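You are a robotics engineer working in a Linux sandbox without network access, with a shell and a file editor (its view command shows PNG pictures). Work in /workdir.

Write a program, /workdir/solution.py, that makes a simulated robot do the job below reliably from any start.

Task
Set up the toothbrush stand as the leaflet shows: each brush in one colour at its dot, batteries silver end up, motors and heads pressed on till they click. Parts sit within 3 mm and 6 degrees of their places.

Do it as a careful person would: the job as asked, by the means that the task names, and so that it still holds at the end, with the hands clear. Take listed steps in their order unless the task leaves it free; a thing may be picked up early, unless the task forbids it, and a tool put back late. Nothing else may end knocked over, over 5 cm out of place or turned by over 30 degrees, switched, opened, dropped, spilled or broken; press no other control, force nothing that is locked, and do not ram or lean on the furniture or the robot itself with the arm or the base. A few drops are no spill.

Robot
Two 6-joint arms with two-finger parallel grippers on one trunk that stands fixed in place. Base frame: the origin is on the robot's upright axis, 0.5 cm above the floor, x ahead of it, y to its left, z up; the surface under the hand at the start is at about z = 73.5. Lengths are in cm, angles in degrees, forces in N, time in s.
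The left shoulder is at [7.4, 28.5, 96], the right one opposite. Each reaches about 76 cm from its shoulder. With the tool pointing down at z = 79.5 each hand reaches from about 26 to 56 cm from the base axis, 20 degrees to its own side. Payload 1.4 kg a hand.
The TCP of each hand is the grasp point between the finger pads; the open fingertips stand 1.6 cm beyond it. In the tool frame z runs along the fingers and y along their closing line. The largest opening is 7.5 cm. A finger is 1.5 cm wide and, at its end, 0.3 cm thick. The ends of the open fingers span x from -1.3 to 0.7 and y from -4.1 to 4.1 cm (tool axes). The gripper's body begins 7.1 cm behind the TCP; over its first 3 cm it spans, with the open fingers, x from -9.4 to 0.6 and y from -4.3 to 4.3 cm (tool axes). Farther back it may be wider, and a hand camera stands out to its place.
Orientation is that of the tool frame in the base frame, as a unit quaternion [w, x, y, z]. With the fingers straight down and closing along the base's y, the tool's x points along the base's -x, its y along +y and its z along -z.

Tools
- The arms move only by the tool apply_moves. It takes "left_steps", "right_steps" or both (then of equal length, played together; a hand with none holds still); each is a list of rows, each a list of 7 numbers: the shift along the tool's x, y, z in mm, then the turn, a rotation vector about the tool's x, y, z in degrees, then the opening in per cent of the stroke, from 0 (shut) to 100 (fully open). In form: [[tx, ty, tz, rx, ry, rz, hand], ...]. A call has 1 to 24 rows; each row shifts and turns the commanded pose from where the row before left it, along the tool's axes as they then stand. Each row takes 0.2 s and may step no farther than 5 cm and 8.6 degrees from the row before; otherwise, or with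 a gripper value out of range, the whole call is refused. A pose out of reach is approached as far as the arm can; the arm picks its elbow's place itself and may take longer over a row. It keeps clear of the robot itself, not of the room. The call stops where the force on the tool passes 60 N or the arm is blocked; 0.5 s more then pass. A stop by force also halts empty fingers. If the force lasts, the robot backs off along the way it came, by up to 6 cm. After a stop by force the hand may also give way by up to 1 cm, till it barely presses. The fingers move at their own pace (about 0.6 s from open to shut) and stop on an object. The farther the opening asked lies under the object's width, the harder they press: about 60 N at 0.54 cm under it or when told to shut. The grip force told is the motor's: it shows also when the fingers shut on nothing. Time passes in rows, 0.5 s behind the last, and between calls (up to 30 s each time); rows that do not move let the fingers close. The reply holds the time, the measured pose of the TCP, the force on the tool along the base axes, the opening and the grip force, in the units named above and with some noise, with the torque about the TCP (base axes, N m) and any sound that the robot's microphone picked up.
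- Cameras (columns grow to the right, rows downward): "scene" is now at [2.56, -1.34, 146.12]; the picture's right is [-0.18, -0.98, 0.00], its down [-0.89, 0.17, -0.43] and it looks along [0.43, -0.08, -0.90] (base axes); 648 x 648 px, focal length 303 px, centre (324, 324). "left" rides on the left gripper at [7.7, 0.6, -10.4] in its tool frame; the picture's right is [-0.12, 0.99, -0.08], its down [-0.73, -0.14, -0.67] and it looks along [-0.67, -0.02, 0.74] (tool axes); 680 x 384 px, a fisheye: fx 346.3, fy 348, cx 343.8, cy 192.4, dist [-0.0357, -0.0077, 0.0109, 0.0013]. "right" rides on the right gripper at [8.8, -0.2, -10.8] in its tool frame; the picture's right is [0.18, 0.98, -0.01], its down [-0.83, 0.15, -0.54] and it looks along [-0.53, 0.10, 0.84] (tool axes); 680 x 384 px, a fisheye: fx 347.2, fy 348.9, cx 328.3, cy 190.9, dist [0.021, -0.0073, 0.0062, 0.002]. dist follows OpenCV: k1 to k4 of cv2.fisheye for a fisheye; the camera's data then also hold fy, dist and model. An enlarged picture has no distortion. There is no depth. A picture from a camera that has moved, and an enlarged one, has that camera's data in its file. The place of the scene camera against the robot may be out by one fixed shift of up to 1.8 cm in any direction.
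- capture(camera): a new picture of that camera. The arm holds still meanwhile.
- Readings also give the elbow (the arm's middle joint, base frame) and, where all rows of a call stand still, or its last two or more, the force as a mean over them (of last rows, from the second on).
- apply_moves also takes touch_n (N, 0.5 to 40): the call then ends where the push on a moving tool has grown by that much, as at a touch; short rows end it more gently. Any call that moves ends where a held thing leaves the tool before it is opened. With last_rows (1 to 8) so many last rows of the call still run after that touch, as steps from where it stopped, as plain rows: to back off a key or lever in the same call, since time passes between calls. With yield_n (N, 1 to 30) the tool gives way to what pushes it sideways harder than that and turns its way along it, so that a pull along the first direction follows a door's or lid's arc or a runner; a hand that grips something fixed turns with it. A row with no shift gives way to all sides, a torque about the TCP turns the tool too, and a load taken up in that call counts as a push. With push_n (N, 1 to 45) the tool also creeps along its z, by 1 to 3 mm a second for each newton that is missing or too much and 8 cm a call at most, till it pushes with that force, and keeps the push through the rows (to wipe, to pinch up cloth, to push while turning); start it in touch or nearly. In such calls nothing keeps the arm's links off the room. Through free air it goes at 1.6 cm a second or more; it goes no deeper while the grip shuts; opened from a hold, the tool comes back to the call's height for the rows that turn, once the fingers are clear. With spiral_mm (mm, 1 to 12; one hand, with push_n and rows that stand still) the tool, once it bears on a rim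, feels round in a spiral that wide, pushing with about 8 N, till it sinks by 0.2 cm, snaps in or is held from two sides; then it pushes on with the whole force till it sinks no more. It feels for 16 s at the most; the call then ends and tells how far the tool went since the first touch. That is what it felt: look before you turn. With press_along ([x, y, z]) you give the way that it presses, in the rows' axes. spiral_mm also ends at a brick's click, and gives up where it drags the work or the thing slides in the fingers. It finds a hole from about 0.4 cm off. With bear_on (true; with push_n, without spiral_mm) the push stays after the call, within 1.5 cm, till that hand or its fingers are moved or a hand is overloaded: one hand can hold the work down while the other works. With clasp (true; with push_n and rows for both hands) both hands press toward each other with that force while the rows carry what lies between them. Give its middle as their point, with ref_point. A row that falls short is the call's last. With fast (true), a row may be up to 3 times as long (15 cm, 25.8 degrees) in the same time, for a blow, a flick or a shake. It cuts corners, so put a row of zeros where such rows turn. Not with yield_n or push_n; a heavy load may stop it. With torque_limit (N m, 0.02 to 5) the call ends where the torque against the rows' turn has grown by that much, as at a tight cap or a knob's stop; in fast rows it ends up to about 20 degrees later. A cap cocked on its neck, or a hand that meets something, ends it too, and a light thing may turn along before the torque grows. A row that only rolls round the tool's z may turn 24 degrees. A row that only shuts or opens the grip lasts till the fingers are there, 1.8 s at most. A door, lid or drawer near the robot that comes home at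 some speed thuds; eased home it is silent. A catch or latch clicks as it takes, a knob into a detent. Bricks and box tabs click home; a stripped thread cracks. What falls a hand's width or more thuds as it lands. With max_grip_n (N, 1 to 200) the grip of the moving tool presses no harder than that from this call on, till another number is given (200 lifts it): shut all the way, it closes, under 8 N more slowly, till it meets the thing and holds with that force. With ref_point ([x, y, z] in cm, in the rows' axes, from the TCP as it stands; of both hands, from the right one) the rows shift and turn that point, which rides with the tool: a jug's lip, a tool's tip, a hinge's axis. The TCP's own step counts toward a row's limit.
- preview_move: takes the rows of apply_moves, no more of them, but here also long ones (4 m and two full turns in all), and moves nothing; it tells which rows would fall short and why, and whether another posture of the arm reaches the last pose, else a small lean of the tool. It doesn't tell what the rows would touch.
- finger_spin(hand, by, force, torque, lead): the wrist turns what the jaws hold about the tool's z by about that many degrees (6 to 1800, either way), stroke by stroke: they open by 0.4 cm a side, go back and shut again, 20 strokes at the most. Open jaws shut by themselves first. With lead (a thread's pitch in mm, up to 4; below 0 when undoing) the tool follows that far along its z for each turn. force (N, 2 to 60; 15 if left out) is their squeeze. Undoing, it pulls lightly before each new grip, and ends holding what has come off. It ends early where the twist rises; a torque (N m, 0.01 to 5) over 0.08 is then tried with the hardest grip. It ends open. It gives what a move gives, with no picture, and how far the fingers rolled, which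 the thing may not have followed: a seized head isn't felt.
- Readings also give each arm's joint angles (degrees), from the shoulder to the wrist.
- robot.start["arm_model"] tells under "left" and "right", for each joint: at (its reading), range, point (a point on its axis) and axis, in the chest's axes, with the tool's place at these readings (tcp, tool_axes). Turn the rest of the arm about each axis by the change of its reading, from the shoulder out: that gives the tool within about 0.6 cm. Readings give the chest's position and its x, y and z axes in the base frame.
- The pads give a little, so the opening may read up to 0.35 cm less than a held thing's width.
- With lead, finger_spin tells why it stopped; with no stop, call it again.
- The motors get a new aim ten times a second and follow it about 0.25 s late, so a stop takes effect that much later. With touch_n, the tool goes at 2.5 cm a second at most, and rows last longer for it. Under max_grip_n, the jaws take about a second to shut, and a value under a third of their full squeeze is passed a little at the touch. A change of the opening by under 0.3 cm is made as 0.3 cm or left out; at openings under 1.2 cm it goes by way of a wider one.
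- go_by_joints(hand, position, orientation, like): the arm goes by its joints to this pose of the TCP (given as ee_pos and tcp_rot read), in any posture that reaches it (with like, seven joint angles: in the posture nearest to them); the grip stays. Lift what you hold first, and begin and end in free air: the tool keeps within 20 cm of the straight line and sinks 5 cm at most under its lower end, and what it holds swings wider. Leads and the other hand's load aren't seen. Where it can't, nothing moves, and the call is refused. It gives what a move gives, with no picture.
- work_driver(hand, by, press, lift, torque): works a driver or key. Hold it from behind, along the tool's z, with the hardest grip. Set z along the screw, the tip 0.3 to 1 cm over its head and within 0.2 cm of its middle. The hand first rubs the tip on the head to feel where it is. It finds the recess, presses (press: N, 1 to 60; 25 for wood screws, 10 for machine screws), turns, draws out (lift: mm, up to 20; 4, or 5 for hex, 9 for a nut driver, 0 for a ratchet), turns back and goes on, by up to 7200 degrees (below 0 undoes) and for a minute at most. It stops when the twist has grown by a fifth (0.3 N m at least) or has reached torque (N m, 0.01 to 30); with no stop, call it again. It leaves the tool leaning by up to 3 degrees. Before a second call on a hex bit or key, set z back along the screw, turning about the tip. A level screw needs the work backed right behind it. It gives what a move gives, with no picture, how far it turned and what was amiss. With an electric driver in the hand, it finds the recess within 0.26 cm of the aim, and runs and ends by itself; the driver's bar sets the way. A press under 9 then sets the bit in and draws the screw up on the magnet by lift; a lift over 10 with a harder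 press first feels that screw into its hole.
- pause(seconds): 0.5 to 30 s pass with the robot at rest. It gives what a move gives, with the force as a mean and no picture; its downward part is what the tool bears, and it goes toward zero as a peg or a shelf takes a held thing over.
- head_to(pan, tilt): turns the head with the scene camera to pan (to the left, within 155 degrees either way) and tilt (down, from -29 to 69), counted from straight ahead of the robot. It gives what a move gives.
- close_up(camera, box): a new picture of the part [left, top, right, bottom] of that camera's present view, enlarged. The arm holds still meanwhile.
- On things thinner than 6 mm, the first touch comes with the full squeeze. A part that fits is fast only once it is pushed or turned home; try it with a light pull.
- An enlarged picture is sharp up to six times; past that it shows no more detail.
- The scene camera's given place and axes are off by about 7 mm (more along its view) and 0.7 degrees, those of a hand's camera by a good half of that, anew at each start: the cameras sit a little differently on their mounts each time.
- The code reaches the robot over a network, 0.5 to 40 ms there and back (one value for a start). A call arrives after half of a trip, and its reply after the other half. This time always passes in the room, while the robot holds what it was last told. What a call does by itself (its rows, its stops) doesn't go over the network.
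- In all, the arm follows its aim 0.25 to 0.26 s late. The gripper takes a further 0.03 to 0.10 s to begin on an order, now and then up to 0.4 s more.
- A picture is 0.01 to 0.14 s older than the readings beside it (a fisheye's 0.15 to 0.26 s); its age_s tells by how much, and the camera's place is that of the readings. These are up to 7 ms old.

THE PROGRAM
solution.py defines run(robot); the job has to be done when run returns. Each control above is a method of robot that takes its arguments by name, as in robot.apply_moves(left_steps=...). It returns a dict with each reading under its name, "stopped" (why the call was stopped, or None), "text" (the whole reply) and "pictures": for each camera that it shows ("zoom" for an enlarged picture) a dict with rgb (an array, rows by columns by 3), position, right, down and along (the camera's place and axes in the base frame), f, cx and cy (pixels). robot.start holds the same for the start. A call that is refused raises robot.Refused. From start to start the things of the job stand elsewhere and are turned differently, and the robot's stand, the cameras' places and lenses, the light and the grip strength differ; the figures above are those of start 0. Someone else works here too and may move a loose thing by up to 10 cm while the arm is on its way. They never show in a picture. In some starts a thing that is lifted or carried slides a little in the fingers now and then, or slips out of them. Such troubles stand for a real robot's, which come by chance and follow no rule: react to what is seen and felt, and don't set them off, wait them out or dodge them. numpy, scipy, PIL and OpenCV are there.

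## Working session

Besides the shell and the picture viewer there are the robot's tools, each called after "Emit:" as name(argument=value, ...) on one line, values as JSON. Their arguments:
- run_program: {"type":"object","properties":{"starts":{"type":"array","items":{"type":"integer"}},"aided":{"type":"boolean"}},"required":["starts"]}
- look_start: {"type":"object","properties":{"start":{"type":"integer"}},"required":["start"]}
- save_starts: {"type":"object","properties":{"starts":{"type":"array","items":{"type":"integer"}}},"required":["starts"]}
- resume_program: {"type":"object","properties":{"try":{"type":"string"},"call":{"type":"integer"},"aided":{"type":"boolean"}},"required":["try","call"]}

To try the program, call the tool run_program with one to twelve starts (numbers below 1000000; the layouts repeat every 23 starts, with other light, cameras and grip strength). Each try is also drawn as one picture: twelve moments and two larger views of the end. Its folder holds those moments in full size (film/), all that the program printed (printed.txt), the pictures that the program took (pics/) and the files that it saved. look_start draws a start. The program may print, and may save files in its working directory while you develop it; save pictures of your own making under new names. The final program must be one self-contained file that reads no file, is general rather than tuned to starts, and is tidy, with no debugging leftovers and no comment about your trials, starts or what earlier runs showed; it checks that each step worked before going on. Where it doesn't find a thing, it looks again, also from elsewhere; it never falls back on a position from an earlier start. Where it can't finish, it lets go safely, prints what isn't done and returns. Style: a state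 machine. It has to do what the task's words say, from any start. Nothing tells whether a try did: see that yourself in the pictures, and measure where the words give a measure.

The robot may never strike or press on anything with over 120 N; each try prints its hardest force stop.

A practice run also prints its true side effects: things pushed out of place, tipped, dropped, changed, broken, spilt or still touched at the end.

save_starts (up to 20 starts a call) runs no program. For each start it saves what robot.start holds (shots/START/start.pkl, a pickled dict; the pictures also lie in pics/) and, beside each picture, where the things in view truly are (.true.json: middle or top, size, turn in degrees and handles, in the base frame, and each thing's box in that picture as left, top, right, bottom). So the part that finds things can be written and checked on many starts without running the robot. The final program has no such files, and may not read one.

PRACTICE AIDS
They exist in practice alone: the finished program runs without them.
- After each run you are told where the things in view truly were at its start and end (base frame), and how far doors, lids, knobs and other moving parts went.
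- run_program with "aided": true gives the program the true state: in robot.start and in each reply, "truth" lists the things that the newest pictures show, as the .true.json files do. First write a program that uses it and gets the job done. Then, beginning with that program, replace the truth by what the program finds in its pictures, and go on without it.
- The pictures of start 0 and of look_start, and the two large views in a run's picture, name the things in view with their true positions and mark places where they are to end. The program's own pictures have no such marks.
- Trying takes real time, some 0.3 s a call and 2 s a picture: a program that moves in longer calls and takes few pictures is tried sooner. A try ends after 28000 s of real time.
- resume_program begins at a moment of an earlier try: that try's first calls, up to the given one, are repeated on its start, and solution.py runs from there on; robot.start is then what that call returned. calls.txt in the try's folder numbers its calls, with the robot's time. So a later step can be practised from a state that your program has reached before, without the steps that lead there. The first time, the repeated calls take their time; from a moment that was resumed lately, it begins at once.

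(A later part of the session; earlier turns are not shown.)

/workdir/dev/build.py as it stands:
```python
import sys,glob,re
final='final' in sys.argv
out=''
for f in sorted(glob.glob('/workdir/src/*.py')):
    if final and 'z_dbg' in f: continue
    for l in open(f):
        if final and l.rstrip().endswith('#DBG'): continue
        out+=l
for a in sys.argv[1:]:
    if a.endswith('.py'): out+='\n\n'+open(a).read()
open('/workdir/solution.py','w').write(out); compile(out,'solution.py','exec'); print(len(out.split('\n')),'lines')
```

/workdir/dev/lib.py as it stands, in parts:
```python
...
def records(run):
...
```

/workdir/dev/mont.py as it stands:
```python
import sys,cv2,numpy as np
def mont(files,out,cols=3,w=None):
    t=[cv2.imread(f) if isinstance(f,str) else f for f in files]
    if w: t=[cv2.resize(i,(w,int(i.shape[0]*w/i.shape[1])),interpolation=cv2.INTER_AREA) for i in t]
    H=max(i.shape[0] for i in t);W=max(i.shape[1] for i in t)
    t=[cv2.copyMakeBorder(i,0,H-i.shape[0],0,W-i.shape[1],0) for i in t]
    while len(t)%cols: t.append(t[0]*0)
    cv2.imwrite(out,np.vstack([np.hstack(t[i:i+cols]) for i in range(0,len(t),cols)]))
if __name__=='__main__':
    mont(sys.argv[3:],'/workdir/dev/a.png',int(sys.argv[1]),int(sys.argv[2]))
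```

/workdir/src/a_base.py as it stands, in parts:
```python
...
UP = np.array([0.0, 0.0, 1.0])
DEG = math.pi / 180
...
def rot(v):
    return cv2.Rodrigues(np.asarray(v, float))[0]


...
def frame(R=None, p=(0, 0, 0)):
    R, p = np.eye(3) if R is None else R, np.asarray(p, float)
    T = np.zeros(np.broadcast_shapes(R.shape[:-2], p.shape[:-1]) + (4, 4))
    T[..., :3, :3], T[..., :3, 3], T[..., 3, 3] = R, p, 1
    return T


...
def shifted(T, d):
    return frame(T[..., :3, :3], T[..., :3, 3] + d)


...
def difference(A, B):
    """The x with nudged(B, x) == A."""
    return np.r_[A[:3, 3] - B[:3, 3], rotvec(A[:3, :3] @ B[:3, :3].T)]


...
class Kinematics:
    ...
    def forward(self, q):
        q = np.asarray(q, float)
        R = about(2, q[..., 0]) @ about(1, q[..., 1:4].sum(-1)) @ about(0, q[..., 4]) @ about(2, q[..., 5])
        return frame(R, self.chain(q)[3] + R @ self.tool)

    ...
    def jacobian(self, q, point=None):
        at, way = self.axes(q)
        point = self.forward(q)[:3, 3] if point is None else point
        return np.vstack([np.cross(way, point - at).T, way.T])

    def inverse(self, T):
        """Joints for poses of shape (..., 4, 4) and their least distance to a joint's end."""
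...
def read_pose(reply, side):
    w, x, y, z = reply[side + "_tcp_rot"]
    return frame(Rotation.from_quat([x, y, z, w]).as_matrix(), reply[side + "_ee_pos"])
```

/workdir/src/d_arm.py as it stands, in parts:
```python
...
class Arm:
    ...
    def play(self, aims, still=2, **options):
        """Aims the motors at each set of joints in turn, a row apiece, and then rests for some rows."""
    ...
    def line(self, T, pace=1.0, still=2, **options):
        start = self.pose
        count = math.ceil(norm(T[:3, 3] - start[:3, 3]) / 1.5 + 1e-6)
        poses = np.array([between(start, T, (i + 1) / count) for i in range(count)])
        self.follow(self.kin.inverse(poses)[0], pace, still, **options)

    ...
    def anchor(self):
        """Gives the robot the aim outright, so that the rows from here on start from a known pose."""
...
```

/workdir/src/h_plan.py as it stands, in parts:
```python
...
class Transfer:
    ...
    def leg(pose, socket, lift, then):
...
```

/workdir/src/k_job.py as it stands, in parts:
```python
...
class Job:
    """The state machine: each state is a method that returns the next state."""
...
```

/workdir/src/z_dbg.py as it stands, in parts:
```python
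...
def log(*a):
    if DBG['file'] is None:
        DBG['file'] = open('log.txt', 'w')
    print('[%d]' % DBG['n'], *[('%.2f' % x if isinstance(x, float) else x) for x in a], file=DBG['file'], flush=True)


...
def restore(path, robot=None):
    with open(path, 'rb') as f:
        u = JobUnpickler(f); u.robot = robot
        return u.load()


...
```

```bash
cd /workdir && sed -n '/APPROACH red handle/,$p' runs/013_start6/log.txt | cut -c1-170 | tr -s ' ' | head -90
```

```text
[78] == APPROACH red handle t=180 real=145
[80] moved before picture 0.04
[80] loose red handle 0.90 0.92 [-0.14 0.02 0.37 -0.07 -0.21 0.61]
[80] == GRASP red handle t=183 real=146
[82] settle left [-0.04 0.07 -0.35] [-0.06 0.57 0.19 -0.46 -0.06 0.49]
[83] settle left [ 0.03 0.05 -0.19] [ 0.08 0.14 0.35 -0.61 0.01 0.03]
[85] moved before picture 0.06
[85] loose red handle 0.90 0.94 [-0.01 -0.01 0.01 -0.21 -0.18 -0.03]
[85] grasp miss [ 0.15 -0.03 0.14] gap 5.94 by readings [ 0.09 -0.02 0.17 -0.18 -0.2 0.17]
[86] creep 3.34 [ 0.01 0.15 -0.02 0.12 -0.03 0.02] [-0.39 1.29 0.38 -0.53 -0.7 -0.44]
[87] closed 2.69 2.74 27.40
[88] == CARRY red handle t=196 real=153
[90] moved before picture 0.04
[90] stand 878 1033 [ 0.02 -0.06 0.08 -0.27 -0.18 -0.03]
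[91] moved before picture 0.06
[91] held red handle 0.94 [-0.02 -0.05 0.04 0.2 0.01 -0.04]
[91] == INSERT red handle t=200 real=158
[92] settle left [-0.32 0.05 -0.2 ] [-0.05 0.11 0.24 0.22 0.33 -0.05]
[93] settle left [-0.12 0.28 -0.74] [ 0.1 0.67 0.39 -0.35 -0.09 -0.01]
[94] settle left [ 0.23 -0. -0.09] [ 0.05 0.7 -1.13 0.44 -0.19 -0.03]
[95] settle left [-0.13 -0.14 -0.04] [-0.12 -0.27 0.59 -0.45 0.23 0. ]
[96] settle left [ 0.03 0.18 -0. ] [ 0.03 0.43 -0.8 0.79 -0.32 -0.07]
[97] stand 1070 1462 [ 0.07 -0.07 -0.22 -0.07 0.2 -0.15]
[97] held red handle 0.92 [-0.06 0.04 -0.14 0.06 -0.99 0.01]
[97] poised [ 0.07 0.07 -0.09] tilt [-0.96 0.7 ]
[98] settle left [-0.05 0.09 -0.05] [ 0.1 -0.01 0.14 0.05 0.22 0.12]
[99] settle left [ 0.25 -0.13 0.43] [ 0.01 -0.43 -0.16 -0.11 -0.08 -0.07]
[100] settle left [-0.34 0.12 -0.51] [-0.21 0.13 0.91 -0.4 -0.17 -0.17]
[101] settle left [0.27 0.03 0.25] [ 0.18 -0.22 -0.14 -0.1 0.03 0.2 ]
[102] settle left [0.12 0.1 0.07] [ 0.1 0.17 -0.49 0.35 -0.08 -0. ]
[103] stand 1117 1488 [-0.04 0.06 0.14 -0. -0.04 0.02]
[103] held red handle 0.95 [ 0.07 -0.03 0.03 0.04 0.18 -0.01]
[103] poised [0.03 0.18 0.17] tilt [-0.46 0.29]
[104] settle left [-0.01 -0.09 -0.26] [-0.07 0.25 0.12 -0.36 0.11 0.03]
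[105] settle left [0.02 0.02 0. ] [ 0.08 -0.26 0.47 -0.36 0.19 -0.05]
[106] moved before picture 0.07
[106] stand 1103 1454 [-0.01 -0. 0. 0.02 -0. -0.01]
[106] held red handle 0.96 [-0.04 0.01 -0.01 -0.04 0.06 0.01]
[106] poised [0.05 0.01 0.02] tilt [-0.55 0.61]
[107] dipped [-0.14 0.17 -0.43] [ 0.28 1.66 -0.3 -0.16 0.48 0.48]
[108] sunk [-0.13 0.09 0.3 ] tilt [0.17 0.14] [-0.4 2.37 0.12 -1.17 -0.94 -0.6 ] [-2.38 2.5 3.12]
[108] == RELEASE red handle t=235 real=184
[110] creep 5.94 [ 0. 0.02 0.49 -0.01 -0.08 0.02] [-0.05 0.18 -0.54 -0.01 -0. -0.06]
[111] == CHECK red handle t=240 real=186
[112] moved before picture 0.07
[112] stand 1290 1465 [-0.06 0.07 -0.13 -0.02 0.02 0.04]
[112] check red handle 0.94 [-0.06 0.09 0.25 -0.17 -0. 0.08]
[112] == CHOOSE red handle t=240 real=188
[112] leg green handle left cost 0.96 g 15.00 [-0.4 0. 0.3] 2 [45.36 -6.04 74.84]
[112] == APPROACH green handle t=240 real=188
[114] loose green handle 0.91 0.93 [-0.33 0.19 0.41 0.17 -0.05 0.8 ]
[114] == GRASP green handle t=244 real=190
[116] settle left [ 0.17 -0.03 -0.1 ] [-0.02 0.26 -0.15 -0.31 0.05 0.35]
[117] settle left [ 0.07 -0.1 0.12] [-0.12 0.07 -0.41 0.31 -0.06 -0.24]
[119] loose green handle 0.85 0.92 [-0.02 -0.13 -0.12 -0.24 -0.27 -1.9 ]
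[119] grasp miss [ 0.15 -0.02 0.22] gap 5.94 by readings [ 0.03 -0.15 0.14 -0.02 -0.34 -0.11]
[120] creep 3.34 [ 0.02 0.09 0.01 0.01 -0.12 0.05] [-0.18 1.48 0.52 -0.64 -0.5 0.54]
[121] closed 2.66 2.74 26.30
[122] == CARRY green handle t=258 real=198
[124] moved before picture 0.09
[124] stand 843 1070 [-0.23 0.2 0.12 -0.32 0.08 -0.01]
[125] moved before picture 0.27
[125] held green handle 0.94 [ 0.02 -0.03 0.23 0.47 -0.26 -0.12]
[125] == INSERT green handle t=262 real=205
[126] settle left [-0.18 0.42 -0.68] [ 0.11 0.81 -0.11 0.42 -0.05 0.14]
[127] settle left [-0.04 -0.26 0.28] [-0.14 -2.17 3.67 -2.41 0.15 -0.32]
[128] settle left [-0.1 0.04 -0.17] [-0.02 -0. 0.34 -0.15 -0.03 -0.48]
[129] settle left [-0.17 0.28 -0.29] [ 0.02 -0.41 1.4 -0.49 -0.05 0.3 ]
[130] settle left [ 0.52 -0.44 1.18] [ 0.04 0.33 -3.2 1.46 -0.01 -0.13]
[131] moved before picture 0.08
[131] stand 1151 1835 [ 0.18 -0.03 -0.23 -0.48 -0.17 -0.48]
[131] held green handle 0.92 [-0.02 -0.04 -0.33 0.07 -0.56 -0.03]
[131] poised [ 0.58 -0.65 1.38] tilt [-2.06 2.34]
[132] settle left [ 0.29 -0.21 -0.04] [ 0.04 -0.32 0.74 -1.14 0.1 0.23]
[133] settle left [ 0.2 -0.1 0.56] [ 0.08 -1.36 1.53 -0.9 0.06 -0.09]
[134] settle left [0.07 0.11 0.05] [ 0.05 0.46 -1.06 0.7 -0.08 0.1 ]
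[135] settle left [-0.19 0.29 -0.85] [-0.01 0.64 0.59 -0.25 -0.09 0.16]
[136] settle left [ 0.19 -0.17 0.64] [-0.01 -0.24 -0.97 0.49 0.09 0.18]
[137] stand 1123 1706 [-0.01 -0.03 -0.07 0.12 0.12 0.06]
[137] held green handle 0.95 [-0.06 0.02 -0.03 0.35 -1.2 -0.03]
[137] poised [ 0.21 -0.19 0.59] tilt [-1.55 1.86]
[138] settle left [-0.23 0.3 -1.84] [ 0.05 0.34 3.44 -2.49 0.11 -0.01]
[139] settle left [-0.16 0.26 -1.21] [ 0.01 0.79 1.1 -0.92 -0.01 0.11]
[140] settle left [-0.38 0.28 -0.34] [-0.14 -1.18 3.07 -0.99 -0.24 -0.42]
[141] settle left [-0.3 0.32 -0.97] [ 0.03 -2.27 6.96 -3.66 0.14 0.12]
[142] settle left [-0.35 0.35 -1.56] [-0.05 0.63 2.23 -1.38 -0.08 -0.08]
[143] moved before picture 0.06
[143] stand 974 1468 [-0.05 0.07 -0.11 -0.21 -0.04 0.08]
[143] held green handle 0.89 [-0.07 0. 0.1 -0.3 -0.79 0.03]
[143] poised [-0.31 0.33 -1.71] tilt [-0.38 -0.03]
```

```bash
cd /workdir && sed -n '/^\[144\]/,$p' runs/013_start6/log.txt | cut -c1-170 | tr -s ' ' | head -24; sed -n '/APPROACH battery/,$p' runs/013_start10/log.txt | cut -c1-170 | tr -s ' ' | grep -v "stand\|moved" | head -60
```

```text
[144] settle left [-0.36 0.4 -1.28] [ 0.21 -2.38 7.68 -4.86 0.57 0.11]
[145] settle left [-1.66 1.41 -0.19] [-0.28 -2.1 4.66 0.76 -0.42 -0.09]
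[146] settle left [-2.02 1.83 -0.22] [-0.02 -2.36 5.3 1.44 0.04 -0.1 ]
[147] settle left [-1.96 1.79 -0.26] [ 0.01 -2.75 6.17 0.81 0.11 0.06]
[148] settle left [-2.02 1.83 -0.32] [ 0.05 -1.69 4.16 1.96 0.2 -0.05]
[149] moved before picture 0.07
[149] stand 779 1130 [-0.04 0.11 0.11 0.34 0.22 0.06]
[149] held green handle 0.88 [-0.13 -0.02 -0. 0.03 -0.8 -0.03]
[149] poised [-2.03 1.94 -0.25] tilt [ 2.39 -2.03]
[150] dipped [-1.99 1.89 0.19] [ 0.37 6.39 -5.8 2.64 0.11 0.61]
[151] sunk [-1.78 1.66 2.8 ] tilt [ 2.15 -1.75] [-0.31 7.44 -2.83 -1.97 -0.87 -0.83] [-0.18 0.52 15.2 ]
[151] TROUBLE the green handle didn't go in
[151] == RECOVER green handle t=316 real=271
[153] == CHOOSE green handle t=318 real=274
[153] leg green handle left cost 4.62 g 11.15 [-0.4 0. 0.3] None [34. 0. 73.21]
[153] == CARRY green handle t=318 real=275
[155] moved before picture 0.07
[155] held green handle 0.91 [-0.06 0.01 -0.05 -0.08 -0.63 0.02]
[155] == SET_DOWN green handle t=322 real=280
[157] set down [ 3.34 -3.19 1.6 -3.63 -3.87 0.09]
[157] == RELEASE green handle t=328 real=285
[160] REPLY None ['heard: thud, thud']
[160] == CHECK green handle t=333 real=289
[161] moved before picture 0.05
[168] == APPROACH battery t=340 real=288
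[171] loose battery 0.73 0.80 [ 0.04 0.09 0.17 -0.41 -0.14 0.98]
[171] == GRASP battery t=348 real=293
[173] settle right [-0.03 0.01 -0.03] [ 0.02 -0.28 0.56 -0.58 0.04 -0.09]
[175] loose battery 0.83 0.80 [-0.08 -0.05 0.09 0.11 0.13 -2.32]
[175] grasp miss [ 0.16 -0.01 -0.07] gap 4.52 by readings [ 0.09 -0.02 0.06 -0.12 0.04 0.03]
[176] creep 1.92 [-0.05 0.01 0.03 -0.03 -0.12 -0.04] [-0.16 1.23 0.71 -0.59 -0.57 0.94]
[177] closed 1.26 1.32 20.10
[178] == CARRY battery t=359 real=302
[181] held battery 0.87 [-0.04 -0.02 0.03 -0.22 -0.52 0. ]
[181] == INSERT battery t=364 real=310
[182] settle right [-0.13 -0.65 -0.39] [-0.31 0.63 -0.25 1.07 0.3 0.08]
[183] settle right [ 0.03 0.03 -0.38] [ 0.1 0.24 0.42 -0.65 0.2 0.06]
[184] settle right [-0.15 0.14 -0.37] [ 0.05 1.06 -1.1 0.66 -0.46 -0.15]
[185] settle right [ 0.05 0.02 -0.1 ] [-0.1 -0.02 0.28 -0.38 -0.13 0.15]
[186] settle right [-0.06 0.16 0. ] [ 0.11 0.03 -0.07 -0.09 -0.13 -0.01]
[187] held battery 0.77 [ 0.06 -0.01 -0.18 -0.13 0.22 0.02]
[187] poised [-0.15 0.02 0.11] tilt [-0.05 -0.76]
[188] settle right [-0.09 -0.17 -0.41] [-0.07 -0.07 1.05 -0.7 -0.01 -0.1 ]
[189] settle right [-0.07 0.02 -0.02] [-0.04 0.36 -0.62 0.55 -0.26 -0.05]
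[190] settle right [-0.23 -0.08 -0.2 ] [0.22 0.18 0.1 0.23 0.31 0.05]
[191] settle right [0.21 0.01 0.04] [-0.09 -0.32 0.48 -0.68 0.21 -0.04]
[192] settle right [-0.07 0.12 -0.09] [ 0.01 -0.08 0.35 -0.37 -0.33 -0.1 ]
[193] held battery 0.88 [-0.04 0.02 0.14 0.31 -0.36 -0.01]
[193] poised [ 0.01 0.14 -0.13] tilt [-0.9 -0.94]
[194] settle right [0.06 0.06 0.02] [-0. -0.01 -0.04 -0.08 0.04 0.01]
[195] settle right [-0.12 -0.03 0.02] [ 0.03 0.22 -0.45 0.58 -0.02 0.09]
[196] settle right [ 0.04 -0.05 -0.06] [-0.09 -0.05 0.22 -0.2 -0.02 -0.07]
[197] settle right [-0.05 -0.04 0. ] [ 0.01 0. -0.02 0.14 0.06 0.02]
[198] settle right [-0.27 -0.13 -0.31] [ 0.14 0.21 0.31 0.12 0.1 -0.06]
[199] held battery 0.88 [-0.02 0.03 0.02 -0.09 -0.06 0.03]
[199] poised [-0.25 -0.09 -0.34] tilt [-0.15 -0.13]
[200] settle right [0.17 0.16 0.33] [-0.09 -0.33 -0.14 -0.16 -0.12 0.08]
[201] settle right [ 0.06 0.05 -0.07] [ 0.01 -0.07 0.25 -0.37 0.06 -0.05]
[202] settle right [-0.15 -0.08 -0.16] [ 0.04 0.38 -0.33 0.49 0.01 -0.01]
[203] settle right [0.08 0.08 0.24] [-0. -0.38 0.14 -0.2 0.04 -0.06]
[204] settle right [ 0.03 0.11 -0.01] [ 0.04 0.18 -0.31 0.05 0.03 0.09]
[205] held battery 0.85 [ 0.03 -0.02 -0.07 0.19 -0.23 -0.04]
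[205] poised [-0.02 0.06 0.08] tilt [-0.91 -0.61]
[206] dipped [0.02 0.07 0.19] [ 0.4 2.38 -0.06 -0.14 0.71 0.91]
[207] sunk [0.2 0.29 3.81] tilt [-1.09 -0.9 ] [-0.26 3.45 2.23 -2.87 -0.69 -0.57] [ 1.55 1.69 13.66]
[207] TROUBLE the battery didn't go in
[207] == RECOVER battery t=418 real=368
[209] == CHOOSE battery t=422 real=371
[209] leg battery right cost 1.11 g 9.12 [-0.3 0. 0.7] 2 [39.64 3.98 79.38]
[209] == CARRY battery t=422 real=372
[212] held battery 0.89 [-0.03 -0.03 0.08 0.07 0.18 -0.04]
[212] == INSERT battery t=424 real=376
[213] settle right [ 0.1 -0.06 -0.02] [-0.13 -0.01 0.07 -0.13 0.03 -0.04]
[214] settle right [0.06 0.04 0.1 ] [-0.12 0.13 -0.46 0.28 -0.22 -0.01]
[215] settle right [-0.12 -0.02 -0.07] [ 0.11 -0.16 0.45 -0.21 0.13 0.08]
[216] settle right [0.06 0.12 0.08] [ 0.07 0.13 -0.42 0.12 0.11 0.04]
[217] settle right [-0.07 -0.08 -0.06] [ 0.02 0.22 -0.27 0.39 0.14 0.14]
[218] held battery 0.85 [-0.05 0.04 -0.1 0.16 -0.57 0.01]
[218] poised [-0.1 -0.15 0.04] tilt [-0.69 -0.31]
[219] settle right [-0.11 -0.15 -0.53] [ 0.01 0.49 0.32 -0.21 0.12 -0.02]
[220] settle right [-0.31 -0.2 -0.76] [-0. 0.75 0.37 -0.04 -0.2 -0.01]
[221] settle right [0.12 0.22 0.19] [ 0.03 -0.46 0.4 -0.67 -0.07 -0.03]
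[222] settle right [-0.01 0.02 -0.14] [ 0.05 -0.05 0.39 -0.36 0.14 -0.03]
[223] held battery 0.90 [-0.02 -0.04 0.03 0.07 0.15 -0.03]
```

```bash
cd /workdir && sed -n '179,183p' runs/013_start10/calls.txt | cut -c1-150; cat > dev/x.py <<'EOF'
RESUME='/workdir/runs/013_start6/ck/ck_125.pkl'
def experiment(job):
    arm=job.leg.arm
    arm.line(shifted(arm.pose,3*UP),0.5,3); arm.play([arm.joints],2)
    for js in ((3,4),(0,2),(1,5)):
        rows=[]
        for A in np.arange(0.8,2.7,0.15):
            out=[]
            for s in (1,1,-1,-1):
                q=arm.joints; d=np.zeros(6); d[list(js)]=s*A*DEG
                arm.play([q+d,q],1); out.append((arm.joints-q)/DEG)
            out=np.array(out); rest=[j for j in range(6) if j not in js]
            log('P',js,A,out[:,js[0]],out[:,js[1]],np.abs(out[:,rest]).max(0))
Job.run=experiment
EOF
python3 dev/build.py dev/x.py
```

```text
179 363.6 s apply_moves
180 363.6 s close_up
181 363.9 s close_up
182 366.3 s apply_moves
183 368.6 s apply_moves
2251 lines
```

Emit:
resume_program(try="013_start6", call=125)

```text
start 6: the program ran to its end; ended at 445 s after 158 calls; force stops 0; side effects: brushes green handle is still touched; picture: runs/014_start6/film.png
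truly, at the start (base frame, cm): toothbrush stand middle [44.9, 0.6, 75.6], turned -89.0 degrees; blue brush handle middle [46.1, 38.4, 77.2], turned -179.0 degrees; battery middle [56.5, -9.5, 76.0], turned 152.0 degrees; red brush handle middle [31.0, 11.6, 77.2], turned 131.0 degrees; battery middle [33.7, -37.1, 76.0], turned 107.0 degrees; green brush handle middle [46.6, 18.9, 77.2], turned -134.0 degrees; battery middle [61.2, -15.6, 76.0], turned -111.0 degrees; yellow rinsing beaker middle [55.6, -0.2, 77.9], turned -4.0 degrees; teal toothpaste tube middle [45.0, -37.4, 79.4], turned -35.0 degrees; blue brush motor middle [60.2, 25.5, 74.8], turned -174.0 degrees; blue brush head middle [54.8, -29.5, 77.5], turned -99.0 degrees; red brush motor middle [45.0, 29.5, 74.8], turned -150.0 degrees; red brush head middle [54.5, -26.1, 77.5], turned -99.0 degrees; green brush motor middle [60.7, 37.0, 74.8], turned -102.0 degrees; green brush head middle [55.8, -32.2, 77.5], turned -95.0 degrees; spares holder middle [53.7, -29.8, 74.6], turned -84.0 degrees
truly, at the end (base frame, cm): toothbrush stand middle [44.9, 0.6, 75.6], turned -89.0 degrees; blue brush handle middle [45.2, 5.3, 78.8], turned 153.0 degrees; battery middle [56.5, -9.5, 76.0], turned 152.0 degrees; red brush handle middle [45.2, -0.7, 78.8], turned 114.0 degrees; battery middle [33.7, -37.1, 76.0], turned 107.0 degrees; green brush handle middle [33.1, 1.3, 77.3], turned -134.0 degrees; battery middle [61.2, -15.6, 76.0], turned -111.0 degrees; yellow rinsing beaker middle [55.6, -0.2, 77.9], turned -4.0 degrees; teal toothpaste tube middle [45.0, -37.4, 79.4], turned -35.0 degrees; blue brush motor middle [60.2, 25.5, 74.8], turned -174.0 degrees; blue brush head middle [54.8, -29.5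, 77.5], turned -99.0 degrees; red brush motor middle [45.0, 29.5, 74.8], turned -150.0 degrees; red brush head middle [54.5, -26.1, 77.5], turned -99.0 degrees; green brush motor middle [60.7, 37.0, 74.8], turned -102.0 degrees; green brush head middle [55.8, -32.2, 77.5], turned -95.0 degrees; spares holder middle [53.7, -29.8, 74.6], turned -84.0 degrees
```

```bash
cd /workdir && cut -c1-170 runs/014_start6/log.txt | tr -s ' '
```

```text
[131] P (3, 4) 0.80 [-0.05 -0.19 1.14 0.46] [ 0.04 0.02 -0.03 0.07] [0.02 0.47 1.97 0.03]
[135] P (3, 4) 0.95 [-0.59 2.21 -1.05 -1.18] [-0.07 0. -0.14 0.13] [0.08 0.74 3.5 0.08]
[139] P (3, 4) 1.10 [ 0.27 -0.97 -1.18 -0.6 ] [ 0.11 -0.01 0.01 -0.06] [0.07 0.66 3.69 0.07]
[143] P (3, 4) 1.25 [-0.11 -0.02 -0.69 0.17] [ 0.03 0.05 0.02 -0.06] [0.02 0.12 1.25 0.08]
[147] P (3, 4) 1.40 [ 0.03 -0.11 -0.13 0.01] [ 0. 0.09 -0.04 -0. ] [0.02 0.27 0.59 0.02]
[151] P (3, 4) 1.55 [ 0.4 -0.52 0.14 0.04] [ 0.09 0.15 -0.08 0.04] [0.06 0.72 1.3 0.08]
[155] P (3, 4) 1.70 [ 0.2 -0.29 0.07 -0.02] [ 0. 0. -0. 0.04] [0.07 0.25 0.53 0.04]
[159] P (3, 4) 1.85 [ 0.02 0.72 -0.26 -0.26] [ 0.17 0.07 -0.13 0. ] [0.11 0.21 1.05 0.03]
[163] P (3, 4) 2.00 [ 0.52 0.09 -0.69 -0.26] [ 0.37 0.19 -0.19 -0.27] [0.18 0.13 0.97 0.06]
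[167] P (3, 4) 2.15 [ 0.26 0.37 -0.77 -0.42] [ 0.48 0.32 -0.16 -0.15] [0.09 0.29 1.73 0.04]
[171] P (3, 4) 2.30 [ 0.04 -0.04 0.32 -0.08] [ 0.04 0.25 0.09 -0. ] [0.13 0.15 0.26 0.08]
[175] P (3, 4) 2.45 [ 0.84 0.73 -0.78 -0.53] [ 0.29 0.38 -0.45 -0.37] [0.05 0.23 0.56 0.11]
[179] P (3, 4) 2.60 [ 0.22 0.26 -0.3 0.14] [ 0.49 0.57 -0.13 0.04] [0.08 0.25 0.5 0.13]
[183] P (0, 2) 0.80 [ 0.02 0.08 0.03 -0.05] [ 0.09 -0.02 -0.12 0.2 ] [0.1 0.12 0.04 0.06]
[187] P (0, 2) 0.95 [-0.03 -0.02 -0.05 0.05] [-0.12 -0.04 0.26 -0.29] [0.14 0.16 0.01 0.05]
[191] P (0, 2) 1.10 [ 0.12 0.1 -0.02 0.01] [-0.01 0.08 0.12 -0.07] [0.07 0.09 0.1 0.02]
[195] P (0, 2) 1.25 [ 0.16 0.22 0.12 -0.04] [ 0.3 0.73 0.06 -0.05] [0.27 0.2 0.13 0.13]
[199] P (0, 2) 1.40 [ 0.1 0.17 -0.04 0.04] [ 0.02 0.55 -0.53 0.04] [0.28 0.34 0.2 0.14]
[203] P (0, 2) 1.55 [ 0.12 0.07 -0.11 -0.01] [0.08 0.61 0.33 0.18] [0.22 0.28 0.26 0.1 ]
[207] P (0, 2) 1.70 [ 0.13 -0.04 -0.43 -0.09] [-0.28 0.35 -0.1 0.24] [0.14 0.31 0.29 0.12]
[211] P (0, 2) 1.85 [ 0.11 0.09 -0.07 0.02] [ 0.16 1.57 2.01 -0.06] [1. 0.92 0.59 0.08]
[215] P (0, 2) 2.00 [ 0.23 0.17 0.03 -0.07] [ 2.26 0.88 0.03 -0.07] [1.07 0.67 0.29 0.18]
[219] P (0, 2) 2.15 [ 0.08 0.03 -0.21 -0.1 ] [ 0.14 -0.15 0.25 0.03] [0.19 0.32 0.14 0.06]
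[223] P (0, 2) 2.30 [ 0.15 0.15 -0.3 -0.16] [-0.29 0.01 0.16 0.02] [0.21 0.38 0.22 0.08]
[227] P (0, 2) 2.45 [ 0.24 0.18 -0.3 -0.34] [1.82 1.73 1.09 0.77] [0.97 1. 0.54 0.19]
[231] P (0, 2) 2.60 [ 0.38 0.08 -0.7 -0.45] [ 1.56 0.33 -0.12 -0.19] [0.57 0.23 0.65 0.19]
[235] P (1, 5) 0.80 [-0.06 -0.03 0.09 0.01] [-0.02 -0.02 0.07 0. ] [0.06 0.14 0.08 0.03]
[239] P (1, 5) 0.95 [ 0.06 -0. -0. 0. ] [ 0.05 -0.02 -0.02 0. ] [0.05 0.11 0.09 0.11]
[243] P (1, 5) 1.10 [ 0.03 0.06 0.04 -0.01] [ 0.15 0.09 0.03 -0.03] [0.07 0.1 0.07 0.13]
[247] P (1, 5) 1.25 [-0.01 0. -0.01 0.01] [0.1 0.15 0.08 0.02] [0.03 0.04 0.03 0.01]
[251] P (1, 5) 1.40 [ 0. -0.01 -0.11 0.01] [ 0.02 0.1 0. -0.01] [0.02 0.26 0.15 0.01]
[255] P (1, 5) 1.55 [-0.1 0.06 0.06 -0.14] [ 0.23 0.29 0.03 -0.03] [0.02 0.18 0.15 0.12]
[259] P (1, 5) 1.70 [ 0.02 0.01 -0.02 -0.04] [ 0.13 0.08 -0.04 -0.04] [0.07 0.15 0.07 0.09]
[263] P (1, 5) 1.85 [ 0. 0.03 -0.19 -0.09] [ 0.02 0.29 -0.12 -0.26] [0.12 0.3 0.26 0.08]
[267] P (1, 5) 2.00 [ 0.06 -0.06 0.05 -0.03] [ 0.17 0.29 -0.25 -0.12] [0.17 0.13 0.14 0.09]
[271] P (1, 5) 2.15 [ 0. 0.14 -0.16 -0.04] [ 0.3 0.19 -0.24 -0.29] [0.14 0.28 0.24 0.08]
[275] P (1, 5) 2.30 [ 0.01 0.09 -0.13 0.11] [ 0.43 0.14 -0.48 -0.26] [0.16 0.2 0.2 0.08]
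[279] P (1, 5) 2.45 [-0.12 0.13 0.02 -0.09] [ 0.45 0.4 -0.5 -0.43] [0.16 0.2 0.16 0.12]
[283] P (1, 5) 2.60 [ 0.08 -0.01 -0.24 -0.19] [ 0.6 0.55 -0.58 -0.53] [0.12 0.48 0.13 0.05]
```

```bash
cd /workdir && cat >> dev/lib.py <<'EOF'
def moves(run,job,side):
    """(n, aim joints, read joints, reply) for each move of an arm"""
    arm=job.arms[side=='right']; aim=arm.aim; out=[]
    for e in records(run):
        if e['name']=='go_by_joints' and e['k']['hand']==side:
            w,x,y,z=e['k']['orientation']; aim=frame(Rotation.from_quat([x,y,z,w]).as_matrix(),e['k']['position'])
        elif e['name']=='apply_moves' and side+'_steps' in e['k']:
            for r in e['k'][side+'_steps']: aim=aim@frame(rot(np.radians(r[3:6])),np.array(r[:3])/10)
        else: continue
        out.append((e['n'],arm.kin.inverse(aim)[0],arm.kin.inverse(read_pose(e['r'],side))[0],e['r']))
    return out
EOF
cat > dev/t31.py <<'EOF'
exec(open('/workdir/dev/lib.py').read())
job=restore('runs/013_start6/ck/ck_125.pkl')
for n,a,q,r in moves('runs/014_start6',job,'left')[:24]:
    print(n,r['time_s'],(q/DEG)[1:4],((a-q)/DEG)[:5],np.array(r['left_joint angles'])[[1,3,4]],r['left_ee_pos'],r['left_wrist_force'])
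EOF
python3 dev/t31.py | tr -s ' '
```

```text
126 264.6 [69.27 19.81 79.68] [ 0.29 0.16 -4.04 2.45 0.48] [69.2 20. 79.6] [43.39, -5.35, 87.36] [3.5, -4.8, -2.1]
127 265.7 [68.4 23.54 78.62] [ 0.04 0.87 -3.73 1.06 0.16] [68.4 23.4 78.7] [42.93, -4.93, 86.51] [-3.2, 2.2, -1.3]
128 266.9 [68.36 23.73 78.57] [ 0.02 0.03 -0.19 0.05 -0.04] [68.5 23.5 78.8] [42.88, -4.93, 86.46] [-3.5, 2.6, -1.0]
129 268.0 [68.05 23.99 78.38] [ 0. 0.32 -0.25 0.19 -0.02] [68.3 23.4 78.7] [42.91, -4.97, 86.62] [-3.7, 2.5, -1.4]
130 269.3 [68.52 22.02 79.52] [ 0.02 -0.47 1.97 -1.14 0.03] [68.3 22.4 79.3] [42.97, -5.04, 87.06] [-0.6, 0.2, 0.2]
131 270.5 [68.87 22.28 79.98] [-0.01 -0.35 -0.27 -0.46 -0.07] [68.4 23.3 79.5] [42.71, -4.82, 86.65] [3.7, -3.2, 0.2]
132 271.6 [68.13 23.15 79.39] [ 0.08 0.74 -0.87 0.59 0.07] [68.1 23.3 79.3] [42.74, -4.91, 86.91] [-3.0, 2.8, -1.4]
133 272.9 [68.8 19.65 81.6 ] [-0.02 -0.67 3.5 -2.21 -0. ] [68.5 20.2 81.3] [42.81, -4.95, 87.83] [0.1, -1.7, 0.9]
134 274.0 [68.29 21.52 80.55] [ 0.06 0.51 -1.87 1.05 0.14] [68.4 21.3 80.7] [42.75, -4.92, 87.47] [-3.5, 2.2, -1.7]
135 275.2 [68.4 25.01 79.37] [-0.08 -0.11 -3.49 1.18 -0.13] [68.4 24.9 79.5] [42.27, -4.44, 85.91] [3.9, -3.8, -1.4]
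136 276.3 [68.21 24.28 79.64] [-0.06 0.19 0.73 -0.27 -0.11] [68.3 24.1 79.8] [42.41, -4.54, 86.38] [-2.8, 2.6, -0.6]
137 277.4 [68.22 27.97 78.66] [-0.04 -0.02 -3.69 0.97 0.01] [68.4 27.5 78.9] [41.78, -3.91, 84.84] [7.6, -6.0, -0.8]
138 278.7 [68.88 30.95 77.48] [-0.01 -0.66 -2.99 1.18 -0.01] [68.7 31.2 77.4] [41.21, -3.39, 83.08] [5.4, -5.2, -2.5]
139 279.8 [69.09 32.73 76.88] [ 0.07 -0.21 -1.78 0.6 0.06] [69.1 32.8 76.9] [40.81, -3.08, 82.2] [6.6, -5.4, -0.1]
140 281.0 [69.02 33.89 76.77] [ 0. 0.07 -1.16 0.11 -0.03] [69. 33.8 76.9] [40.5, -2.81, 81.82] [-3.7, 3.7, -1.4]
141 282.1 [69.13 35.14 76.75] [ 0.01 -0.11 -1.25 0.02 -0.05] [69.2 34.9 76.9] [40.08, -2.47, 81.28] [1.3, -3.0, -0.8]
142 283.3 [69.01 35.69 76.06] [-0. 0.12 -0.55 0.69 -0.02] [69.1 35.6 76.2] [40.14, -2.53, 81.12] [7.4, -7.4, 2.8]
143 284.4 [69.13 35.55 76.23] [ 0.02 -0.12 0.14 -0.17 0.06] [69. 35.7 76.2] [40.11, -2.5, 81.09] [0.1, -0.2, -0.1]
144 285.6 [69.17 35.48 76.26] [ 0.02 -0.03 0.07 -0.03 -0. ] [69. 35.7 76.2] [40.1, -2.52, 81.09] [1.4, -2.1, -0.3]
145 286.7 [68.9 36.08 76.15] [-0.01 0.27 -0.59 0.11 -0.09] [68.7 36.4 76. ] [39.99, -2.44, 81.08] [-2.0, 0.6, 0.3]
146 287.9 [68.85 36.15 76.01] [ 0.01 0.05 -0.08 0.13 0.04] [68.7 36.3 76. ] [40.02, -2.46, 81.08] [1.5, -1.7, 2.1]
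147 289.0 [68.86 36.15 76.02] [-0.02 -0. 0.01 -0.01 0. ] [68.7 36.3 76. ] [40.03, -2.45, 81.08] [1.7, -2.5, 0.6]
148 290.1 [69.04 35.78 76.42] [-0.03 -0.19 0.37 -0.4 -0.09] [68.8 36.2 76.1] [39.99, -2.41, 81.1] [3.8, -4.0, 0.3]
149 291.3 [68.32 37.08 75.9 ] [ 0.03 0.72 -1.3 0.52 -0.15] [68.7 36.4 76.4] [39.83, -2.36, 81.16] [-5.8, 5.4, -2.0]
```

```bash
cd /workdir && cat > dev/x.py <<'EOF'
RESUME='/workdir/runs/013_start6/ck/ck_125.pkl'
def experiment(job):
    arm=job.leg.arm
    def tell(tag):
        r=arm.reply; q=np.array(r['left_joint angles'])[[0,1,3,4,5,6]]; q[0]*=-1; q[4]-=90
        tau=arm.kin.jacobian(arm.joints).T@np.r_[arm.force/100,np.array(r['left_wrist_torque'])]
        log(tag,r['time_s'],q[1:4],'e',arm.kin.inverse(arm.aim)[0]/DEG-q,'d',arm.reading[:3,3]-arm.aim[:3,3],'tau',-tau[:5])
    for i in range(4): arm.play([],2); tell('zero')
    arm.line(shifted(arm.pose,2*UP),0.5,3); tell('up')
    for i in range(4): arm.play([],2); tell('zero')
    q=arm.joints
    for i in range(2): arm.play([q],2); tell('same')
    for i in range(6): arm.play([q+np.array([0,0,0,1,1,0])*DEG,q],2); tell('pulse')
    arm.anchor(); tell('anchor')
    for i in range(3): arm.play([q+np.array([0,0,0,1,1,0])*DEG,q],2); tell('pulse')
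    arm.line(shifted(arm.pose,np.array([-6,6,2])),0.5,3); tell('in')
    for i in range(3): arm.play([],2); tell('zero')
    q=arm.joints
    for i in range(4): arm.play([q+np.array([0,0,0,1,1,0])*DEG,q],2); tell('pulse')
Job.run=experiment
EOF
python3 dev/build.py dev/x.py
```

```text
2257 lines
```

Emit:
resume_program(try="013_start6", call=125)

```text
start 6: the program ran to its end; ended at 298 s after 29 calls; force stops 0; side effects: brushes green handle is still touched; picture: runs/015_start6/film.png
truly, at the start (base frame, cm): toothbrush stand middle [44.9, 0.6, 75.6], turned -89.0 degrees; blue brush handle middle [46.1, 38.4, 77.2], turned -179.0 degrees; battery middle [56.5, -9.5, 76.0], turned 152.0 degrees; red brush handle middle [31.0, 11.6, 77.2], turned 131.0 degrees; battery middle [33.7, -37.1, 76.0], turned 107.0 degrees; green brush handle middle [46.6, 18.9, 77.2], turned -134.0 degrees; battery middle [61.2, -15.6, 76.0], turned -111.0 degrees; yellow rinsing beaker middle [55.6, -0.2, 77.9], turned -4.0 degrees; teal toothpaste tube middle [45.0, -37.4, 79.4], turned -35.0 degrees; blue brush motor middle [60.2, 25.5, 74.8], turned -174.0 degrees; blue brush head middle [54.8, -29.5, 77.5], turned -99.0 degrees; red brush motor middle [45.0, 29.5, 74.8], turned -150.0 degrees; red brush head middle [54.5, -26.1, 77.5], turned -99.0 degrees; green brush motor middle [60.7, 37.0, 74.8], turned -102.0 degrees; green brush head middle [55.8, -32.2, 77.5], turned -95.0 degrees; spares holder middle [53.7, -29.8, 74.6], turned -84.0 degrees
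truly, at the end (base frame, cm): toothbrush stand middle [44.9, 0.6, 75.6], turned -89.0 degrees; blue brush handle middle [45.2, 5.2, 78.8], turned 153.0 degrees; battery middle [56.5, -9.5, 76.0], turned 152.0 degrees; red brush handle middle [45.2, -0.7, 78.8], turned 121.0 degrees; battery middle [33.7, -37.1, 76.0], turned 107.0 degrees; green brush handle middle [38.8, -0.6, 87.8], turned -134.0 degrees; battery middle [61.2, -15.6, 76.0], turned -111.0 degrees; yellow rinsing beaker middle [55.6, -0.2, 77.9], turned -4.0 degrees; teal toothpaste tube middle [45.0, -37.4, 79.4], turned -35.0 degrees; blue brush motor middle [60.2, 25.5, 74.8], turned -174.0 degrees; blue brush head middle [54.8, -29.5, 77.5], turned -99.0 degrees; red brush motor middle [45.0, 29.5, 74.8], turned -150.0 degrees; red brush head middle [54.5, -26.1, 77.5], turned -99.0 degrees; green brush motor middle [60.7, 37.0, 74.8], turned -102.0 degrees; green brush head middle [55.8, -32.2, 77.5], turned -95.0 degrees; spares holder middle [53.7, -29.8, 74.6], turned -84.0 degrees
```

```bash
cd /workdir && cut -c1-170 runs/015_start6/log.txt | tr -s ' '
```

```text
[126] zero 263.30 [68.8 24.7 71.8] e [-0.16 -0.61 3.33 -2.33 5.11 -5.29] d [ 0.09 -0.05 0.91] tau [-0. 0.89 0.69 0.4 -0.05]
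[127] zero 264.30 [68.8 24.7 71.8] e [-0.16 -0.61 3.33 -2.33 5.11 -5.29] d [ 0.09 -0.05 0.91] tau [-0.16 0.76 0.66 0.45 -0.01]
[128] zero 265.20 [68.8 24.7 71.8] e [-0.16 -0.61 3.33 -2.33 5.11 -5.29] d [ 0.09 -0.05 0.91] tau [-0.22 0.95 0.8 0.54 0.05]
[129] zero 266.20 [68.8 24.7 71.8] e [-0.16 -0.61 3.33 -2.33 5.11 -5.29] d [ 0.09 -0.05 0.91] tau [-0.17 0.74 0.66 0.48 0.04]
[130] up 268.10 [72. 15.1 80.4] e [ 0.22 -1.27 0.68 0.18 6.96 -5.21] d [ 0.05 -0.07 -0.88] tau [ 0.17 -0.67 -0.2 0.24 0.04]
[131] zero 269.10 [72. 15.1 80.4] e [ 0.22 -1.27 0.68 0.18 6.96 -5.21] d [ 0.05 -0.07 -0.88] tau [ 0.19 -0.71 -0.21 0.26 0.01]
[132] zero 270.00 [72. 15.1 80.4] e [ 0.22 -1.27 0.68 0.18 6.96 -5.21] d [ 0.05 -0.07 -0.88] tau [ 0.26 -0.65 -0.12 0.36 0.01]
[133] zero 271.00 [72. 15.1 80.4] e [ 0.22 -1.27 0.68 0.18 6.96 -5.21] d [ 0.05 -0.07 -0.88] tau [ 0.24 -0.58 -0.12 0.31 0.01]
[134] zero 271.90 [72. 15.1 80.4] e [ 0.22 -1.27 0.68 0.18 6.96 -5.21] d [ 0.05 -0.07 -0.88] tau [ 0.2 -0.76 -0.18 0.36 0.03]
[135] same 273.10 [71.1 17.2 79.3] e [ 0.06 -0.96 1.78 -1.02 6.28 -4.64] d [-0.02 0.01 -0.09] tau [ 0.2 -0.2 -0.1 0. -0.05]
[136] same 274.20 [71.1 17.2 79.3] e [ 0.06 -0.96 1.78 -1.02 6.28 -4.64] d [-0.02 0.01 -0.09] tau [ 0.09 -0.48 -0.36 -0.24 0.01]
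[137] pulse 275.50 [70.6 18.1 79.1] e [ 0.06 -0.46 0.88 -0.82 6.28 -4.54] d [-0.09 0.07 -0.02] tau [ 0.12 -0.44 -0.23 -0.03 -0.02]
[138] pulse 276.90 [70. 23. 77.1] e [ 0.06 0.14 -4.02 1.18 6.28 -4.64] d [-0.57 0.52 -1.59] tau [ 0.1 0.06 0.76 1.23 -0.01]
[139] pulse 278.20 [69.8 22.4 76.8] e [ 0.06 0.34 -3.42 1.48 6.28 -4.64] d [-0.35 0.24 -1.19] tau [ 0.05 -1.15 -0.79 -0.38 -0.01]
[140] pulse 279.60 [69.8 22.1 76.8] e [ 0.06 0.34 -3.12 1.48 6.38 -4.54] d [-0.28 0.2 -1.06] tau [ 0.11 -1.02 -0.55 -0.08 -0.03]
[141] pulse 280.90 [69.3 24.7 75.9] e [ 0.06 0.84 -5.72 2.38 6.38 -4.64] d [-0.57 0.44 -1.75] tau [-0.01 0. 0.87 1.44 -0. ]
[142] pulse 282.30 [69. 19.2 78.3] e [ 0.06 1.14 -0.22 -0.02 6.28 -4.54] d [ 0.04 -0.12 0.89] tau [ 0.25 -0.41 -0.75 -0.95 -0.04]
[143] anchor 283.00 [69.3 18.5 78.4] e [ 0.06 0.84 0.48 -0.12 6.38 -4.64] d [ 0.13 -0.21 0.96] tau [ 0.38 -0.46 -0.81 -1.06 -0.15]
[144] pulse 284.40 [69.3 18.4 78.7] e [ 0.16 0.84 0.58 -0.42 6.28 -4.64] d [ 0.03 -0.15 0.99] tau [ 0.01 0.05 -0.34 -0.65 0.01]
[145] pulse 285.70 [69.3 18.8 78.7] e [ 0.06 0.84 0.18 -0.42 6.38 -4.64] d [ 0. -0.06 0.82] tau [ 0.16 0.13 -0.24 -0.57 -0.03]
[146] pulse 287.10 [69.3 17.8 78.4] e [ 0.16 0.84 1.18 -0.12 6.38 -4.64] d [ 0.26 -0.33 1.21] tau [ 0.03 -0.3 -0.57 -0.77 0.04]
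[147] in 289.80 [36.1 74.4 54.5] e [ 0.38 -1.97 0.4 -0.47 7.38 -3.04] d [-0.29 0. -1.37] tau [ 0.19 0.58 2.17 1.84 -0.06]
[148] zero 290.80 [36.1 74.4 54.5] e [ 0.38 -1.97 0.4 -0.47 7.38 -3.04] d [-0.29 0. -1.37] tau [ 0.28 0.57 2.29 1.96 -0.09]
[149] zero 291.70 [36.1 74.4 54.5] e [ 0.38 -1.97 0.4 -0.47 7.38 -3.04] d [-0.29 0. -1.37] tau [ 0.07 0.68 2.3 1.91 -0.03]
[150] zero 292.70 [36.1 74.4 54.5] e [ 0.38 -1.97 0.4 -0.47 7.38 -3.04] d [-0.29 0. -1.37] tau [ 0.08 0.65 2.31 1.94 -0.04]
[151] pulse 294.00 [36.2 74.5 54.5] e [ 0.09 -0.12 0.06 -0.13 6.95 -3.69] d [-0.06 -0.03 -0.07] tau [-0.02 -0.2 -0.2 -0.08 0.03]
[152] pulse 295.40 [36.2 74.5 54.5] e [ 0.09 -0.12 0.06 -0.13 6.95 -3.69] d [-0.07 -0.03 -0.07] tau [ 0.2 -0.15 -0.34 -0.26 -0.06]
[153] pulse 296.70 [36.2 74.5 54.5] e [ 0.09 -0.12 0.06 -0.13 6.95 -3.69] d [-0.08 -0.05 -0.05] tau [ 0.11 0.27 0.65 0.49 -0.05]
[154] pulse 298.00 [36.2 74.5 54.5] e [ 0.09 -0.12 0.06 -0.13 6.95 -3.69] d [-0.08 -0.05 -0.06] tau [ 0.17 -0.03 0.22 0.25 -0.05]
```

```bash
cd /workdir && cat > dev/t31.py <<'EOF'
exec(open('/workdir/dev/lib.py').read())
job=restore('runs/013_start10/ck/ck_57.pkl'); L=records('runs/013_start10')
for arm in job.arms:
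    X=[];Y=[]
    for e in L:
        if e['r'] and 'time_s' in e['r'] and arm.side+'_steps' in e['k']:
            X.append(np.array(e['r'][arm.side+'_joint angles'])[[0,1,3,4,5,6]]); Y.append(arm.kin.inverse(read_pose(e['r'],arm.side))[0]/DEG)
    X=np.array(X);Y=np.array(Y); sg=np.sign([np.corrcoef(X[:,j],Y[:,j])[0,1] for j in range(6)]); D=Y-X*sg
    print(sg,np.median(D,0),D.std(0),np.array(L[0]['r']['arm_model'][arm.side]['axis']).round(2).tolist())
    Q=(X*sg+np.round(np.median(D,0)/90)*90)*DEG
    E=np.array([difference(a,b)/U for a,b in zip(arm.kin.forward(Q),arm.kin.forward(Y*DEG))]); print(E.mean(0)*10,E.std(0)*10)
    print([ (int(e['n']),int(e['r'][arm.side+'_joint angles'][3])) for e in L if e['r'] and arm.side+'_steps' in e['k']][20::8])
print(np.array([e['r']['chest position'] for e in L if e['r'] and 'time_s' in e['r']]).std(0)*10)
EOF
python3 dev/t31.py | tr -s ' '
```

```text
[-1. 1. 1. 1. -1. -1.] [-0. 0.01 0. -0.03 89.99 -0.01] [0.04 0.07 0.1 0.08 0.06 0.05] [[0.0, 0.0, -1.0], [0.28, 0.96, 0.0], [0.0, 0.0, 0.0], [0.28, 0.96, 0.0], [0.28, 0.96, 0.0], [0.96, -0.28, 0.0], [0.0, 0.01, 1.0]]
[-0.09 0.08 0.12 0.04 0.11 -0.01] [0.25 0.25 0.28 0.62 0.63 0.57]
[(63, 140), (74, 99), (85, 53), (95, 93), (106, 97), (116, 91), (128, 96), (139, 49), (150, 92), (160, 92)]
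[1. 1. 1. 1. 1. 1.] [ -0.01 -0.01 0.01 -0.01 -89.99 0. ] [0.04 0.08 0.14 0.11 0.05 0.05] [[0.0, 0.0, 1.0], [0.42, 0.91, 0.0], [0.0, 0.0, 0.0], [0.42, 0.91, 0.0], [0.42, 0.91, 0.0], [-0.91, 0.42, 0.01], [-0.01, -0.01, -1.0]]
[-0.06 0.05 0.05 0.02 0.01 0.07] [0.24 0.25 0.29 0.54 0.67 0.53]
[(177, 99), (188, 57), (197, 55), (207, 56), (219, 54), (231, 54), (241, 53), (251, 42), (264, 54), (275, 52), (285, 49)]
[0.04 0. 0. ]
```

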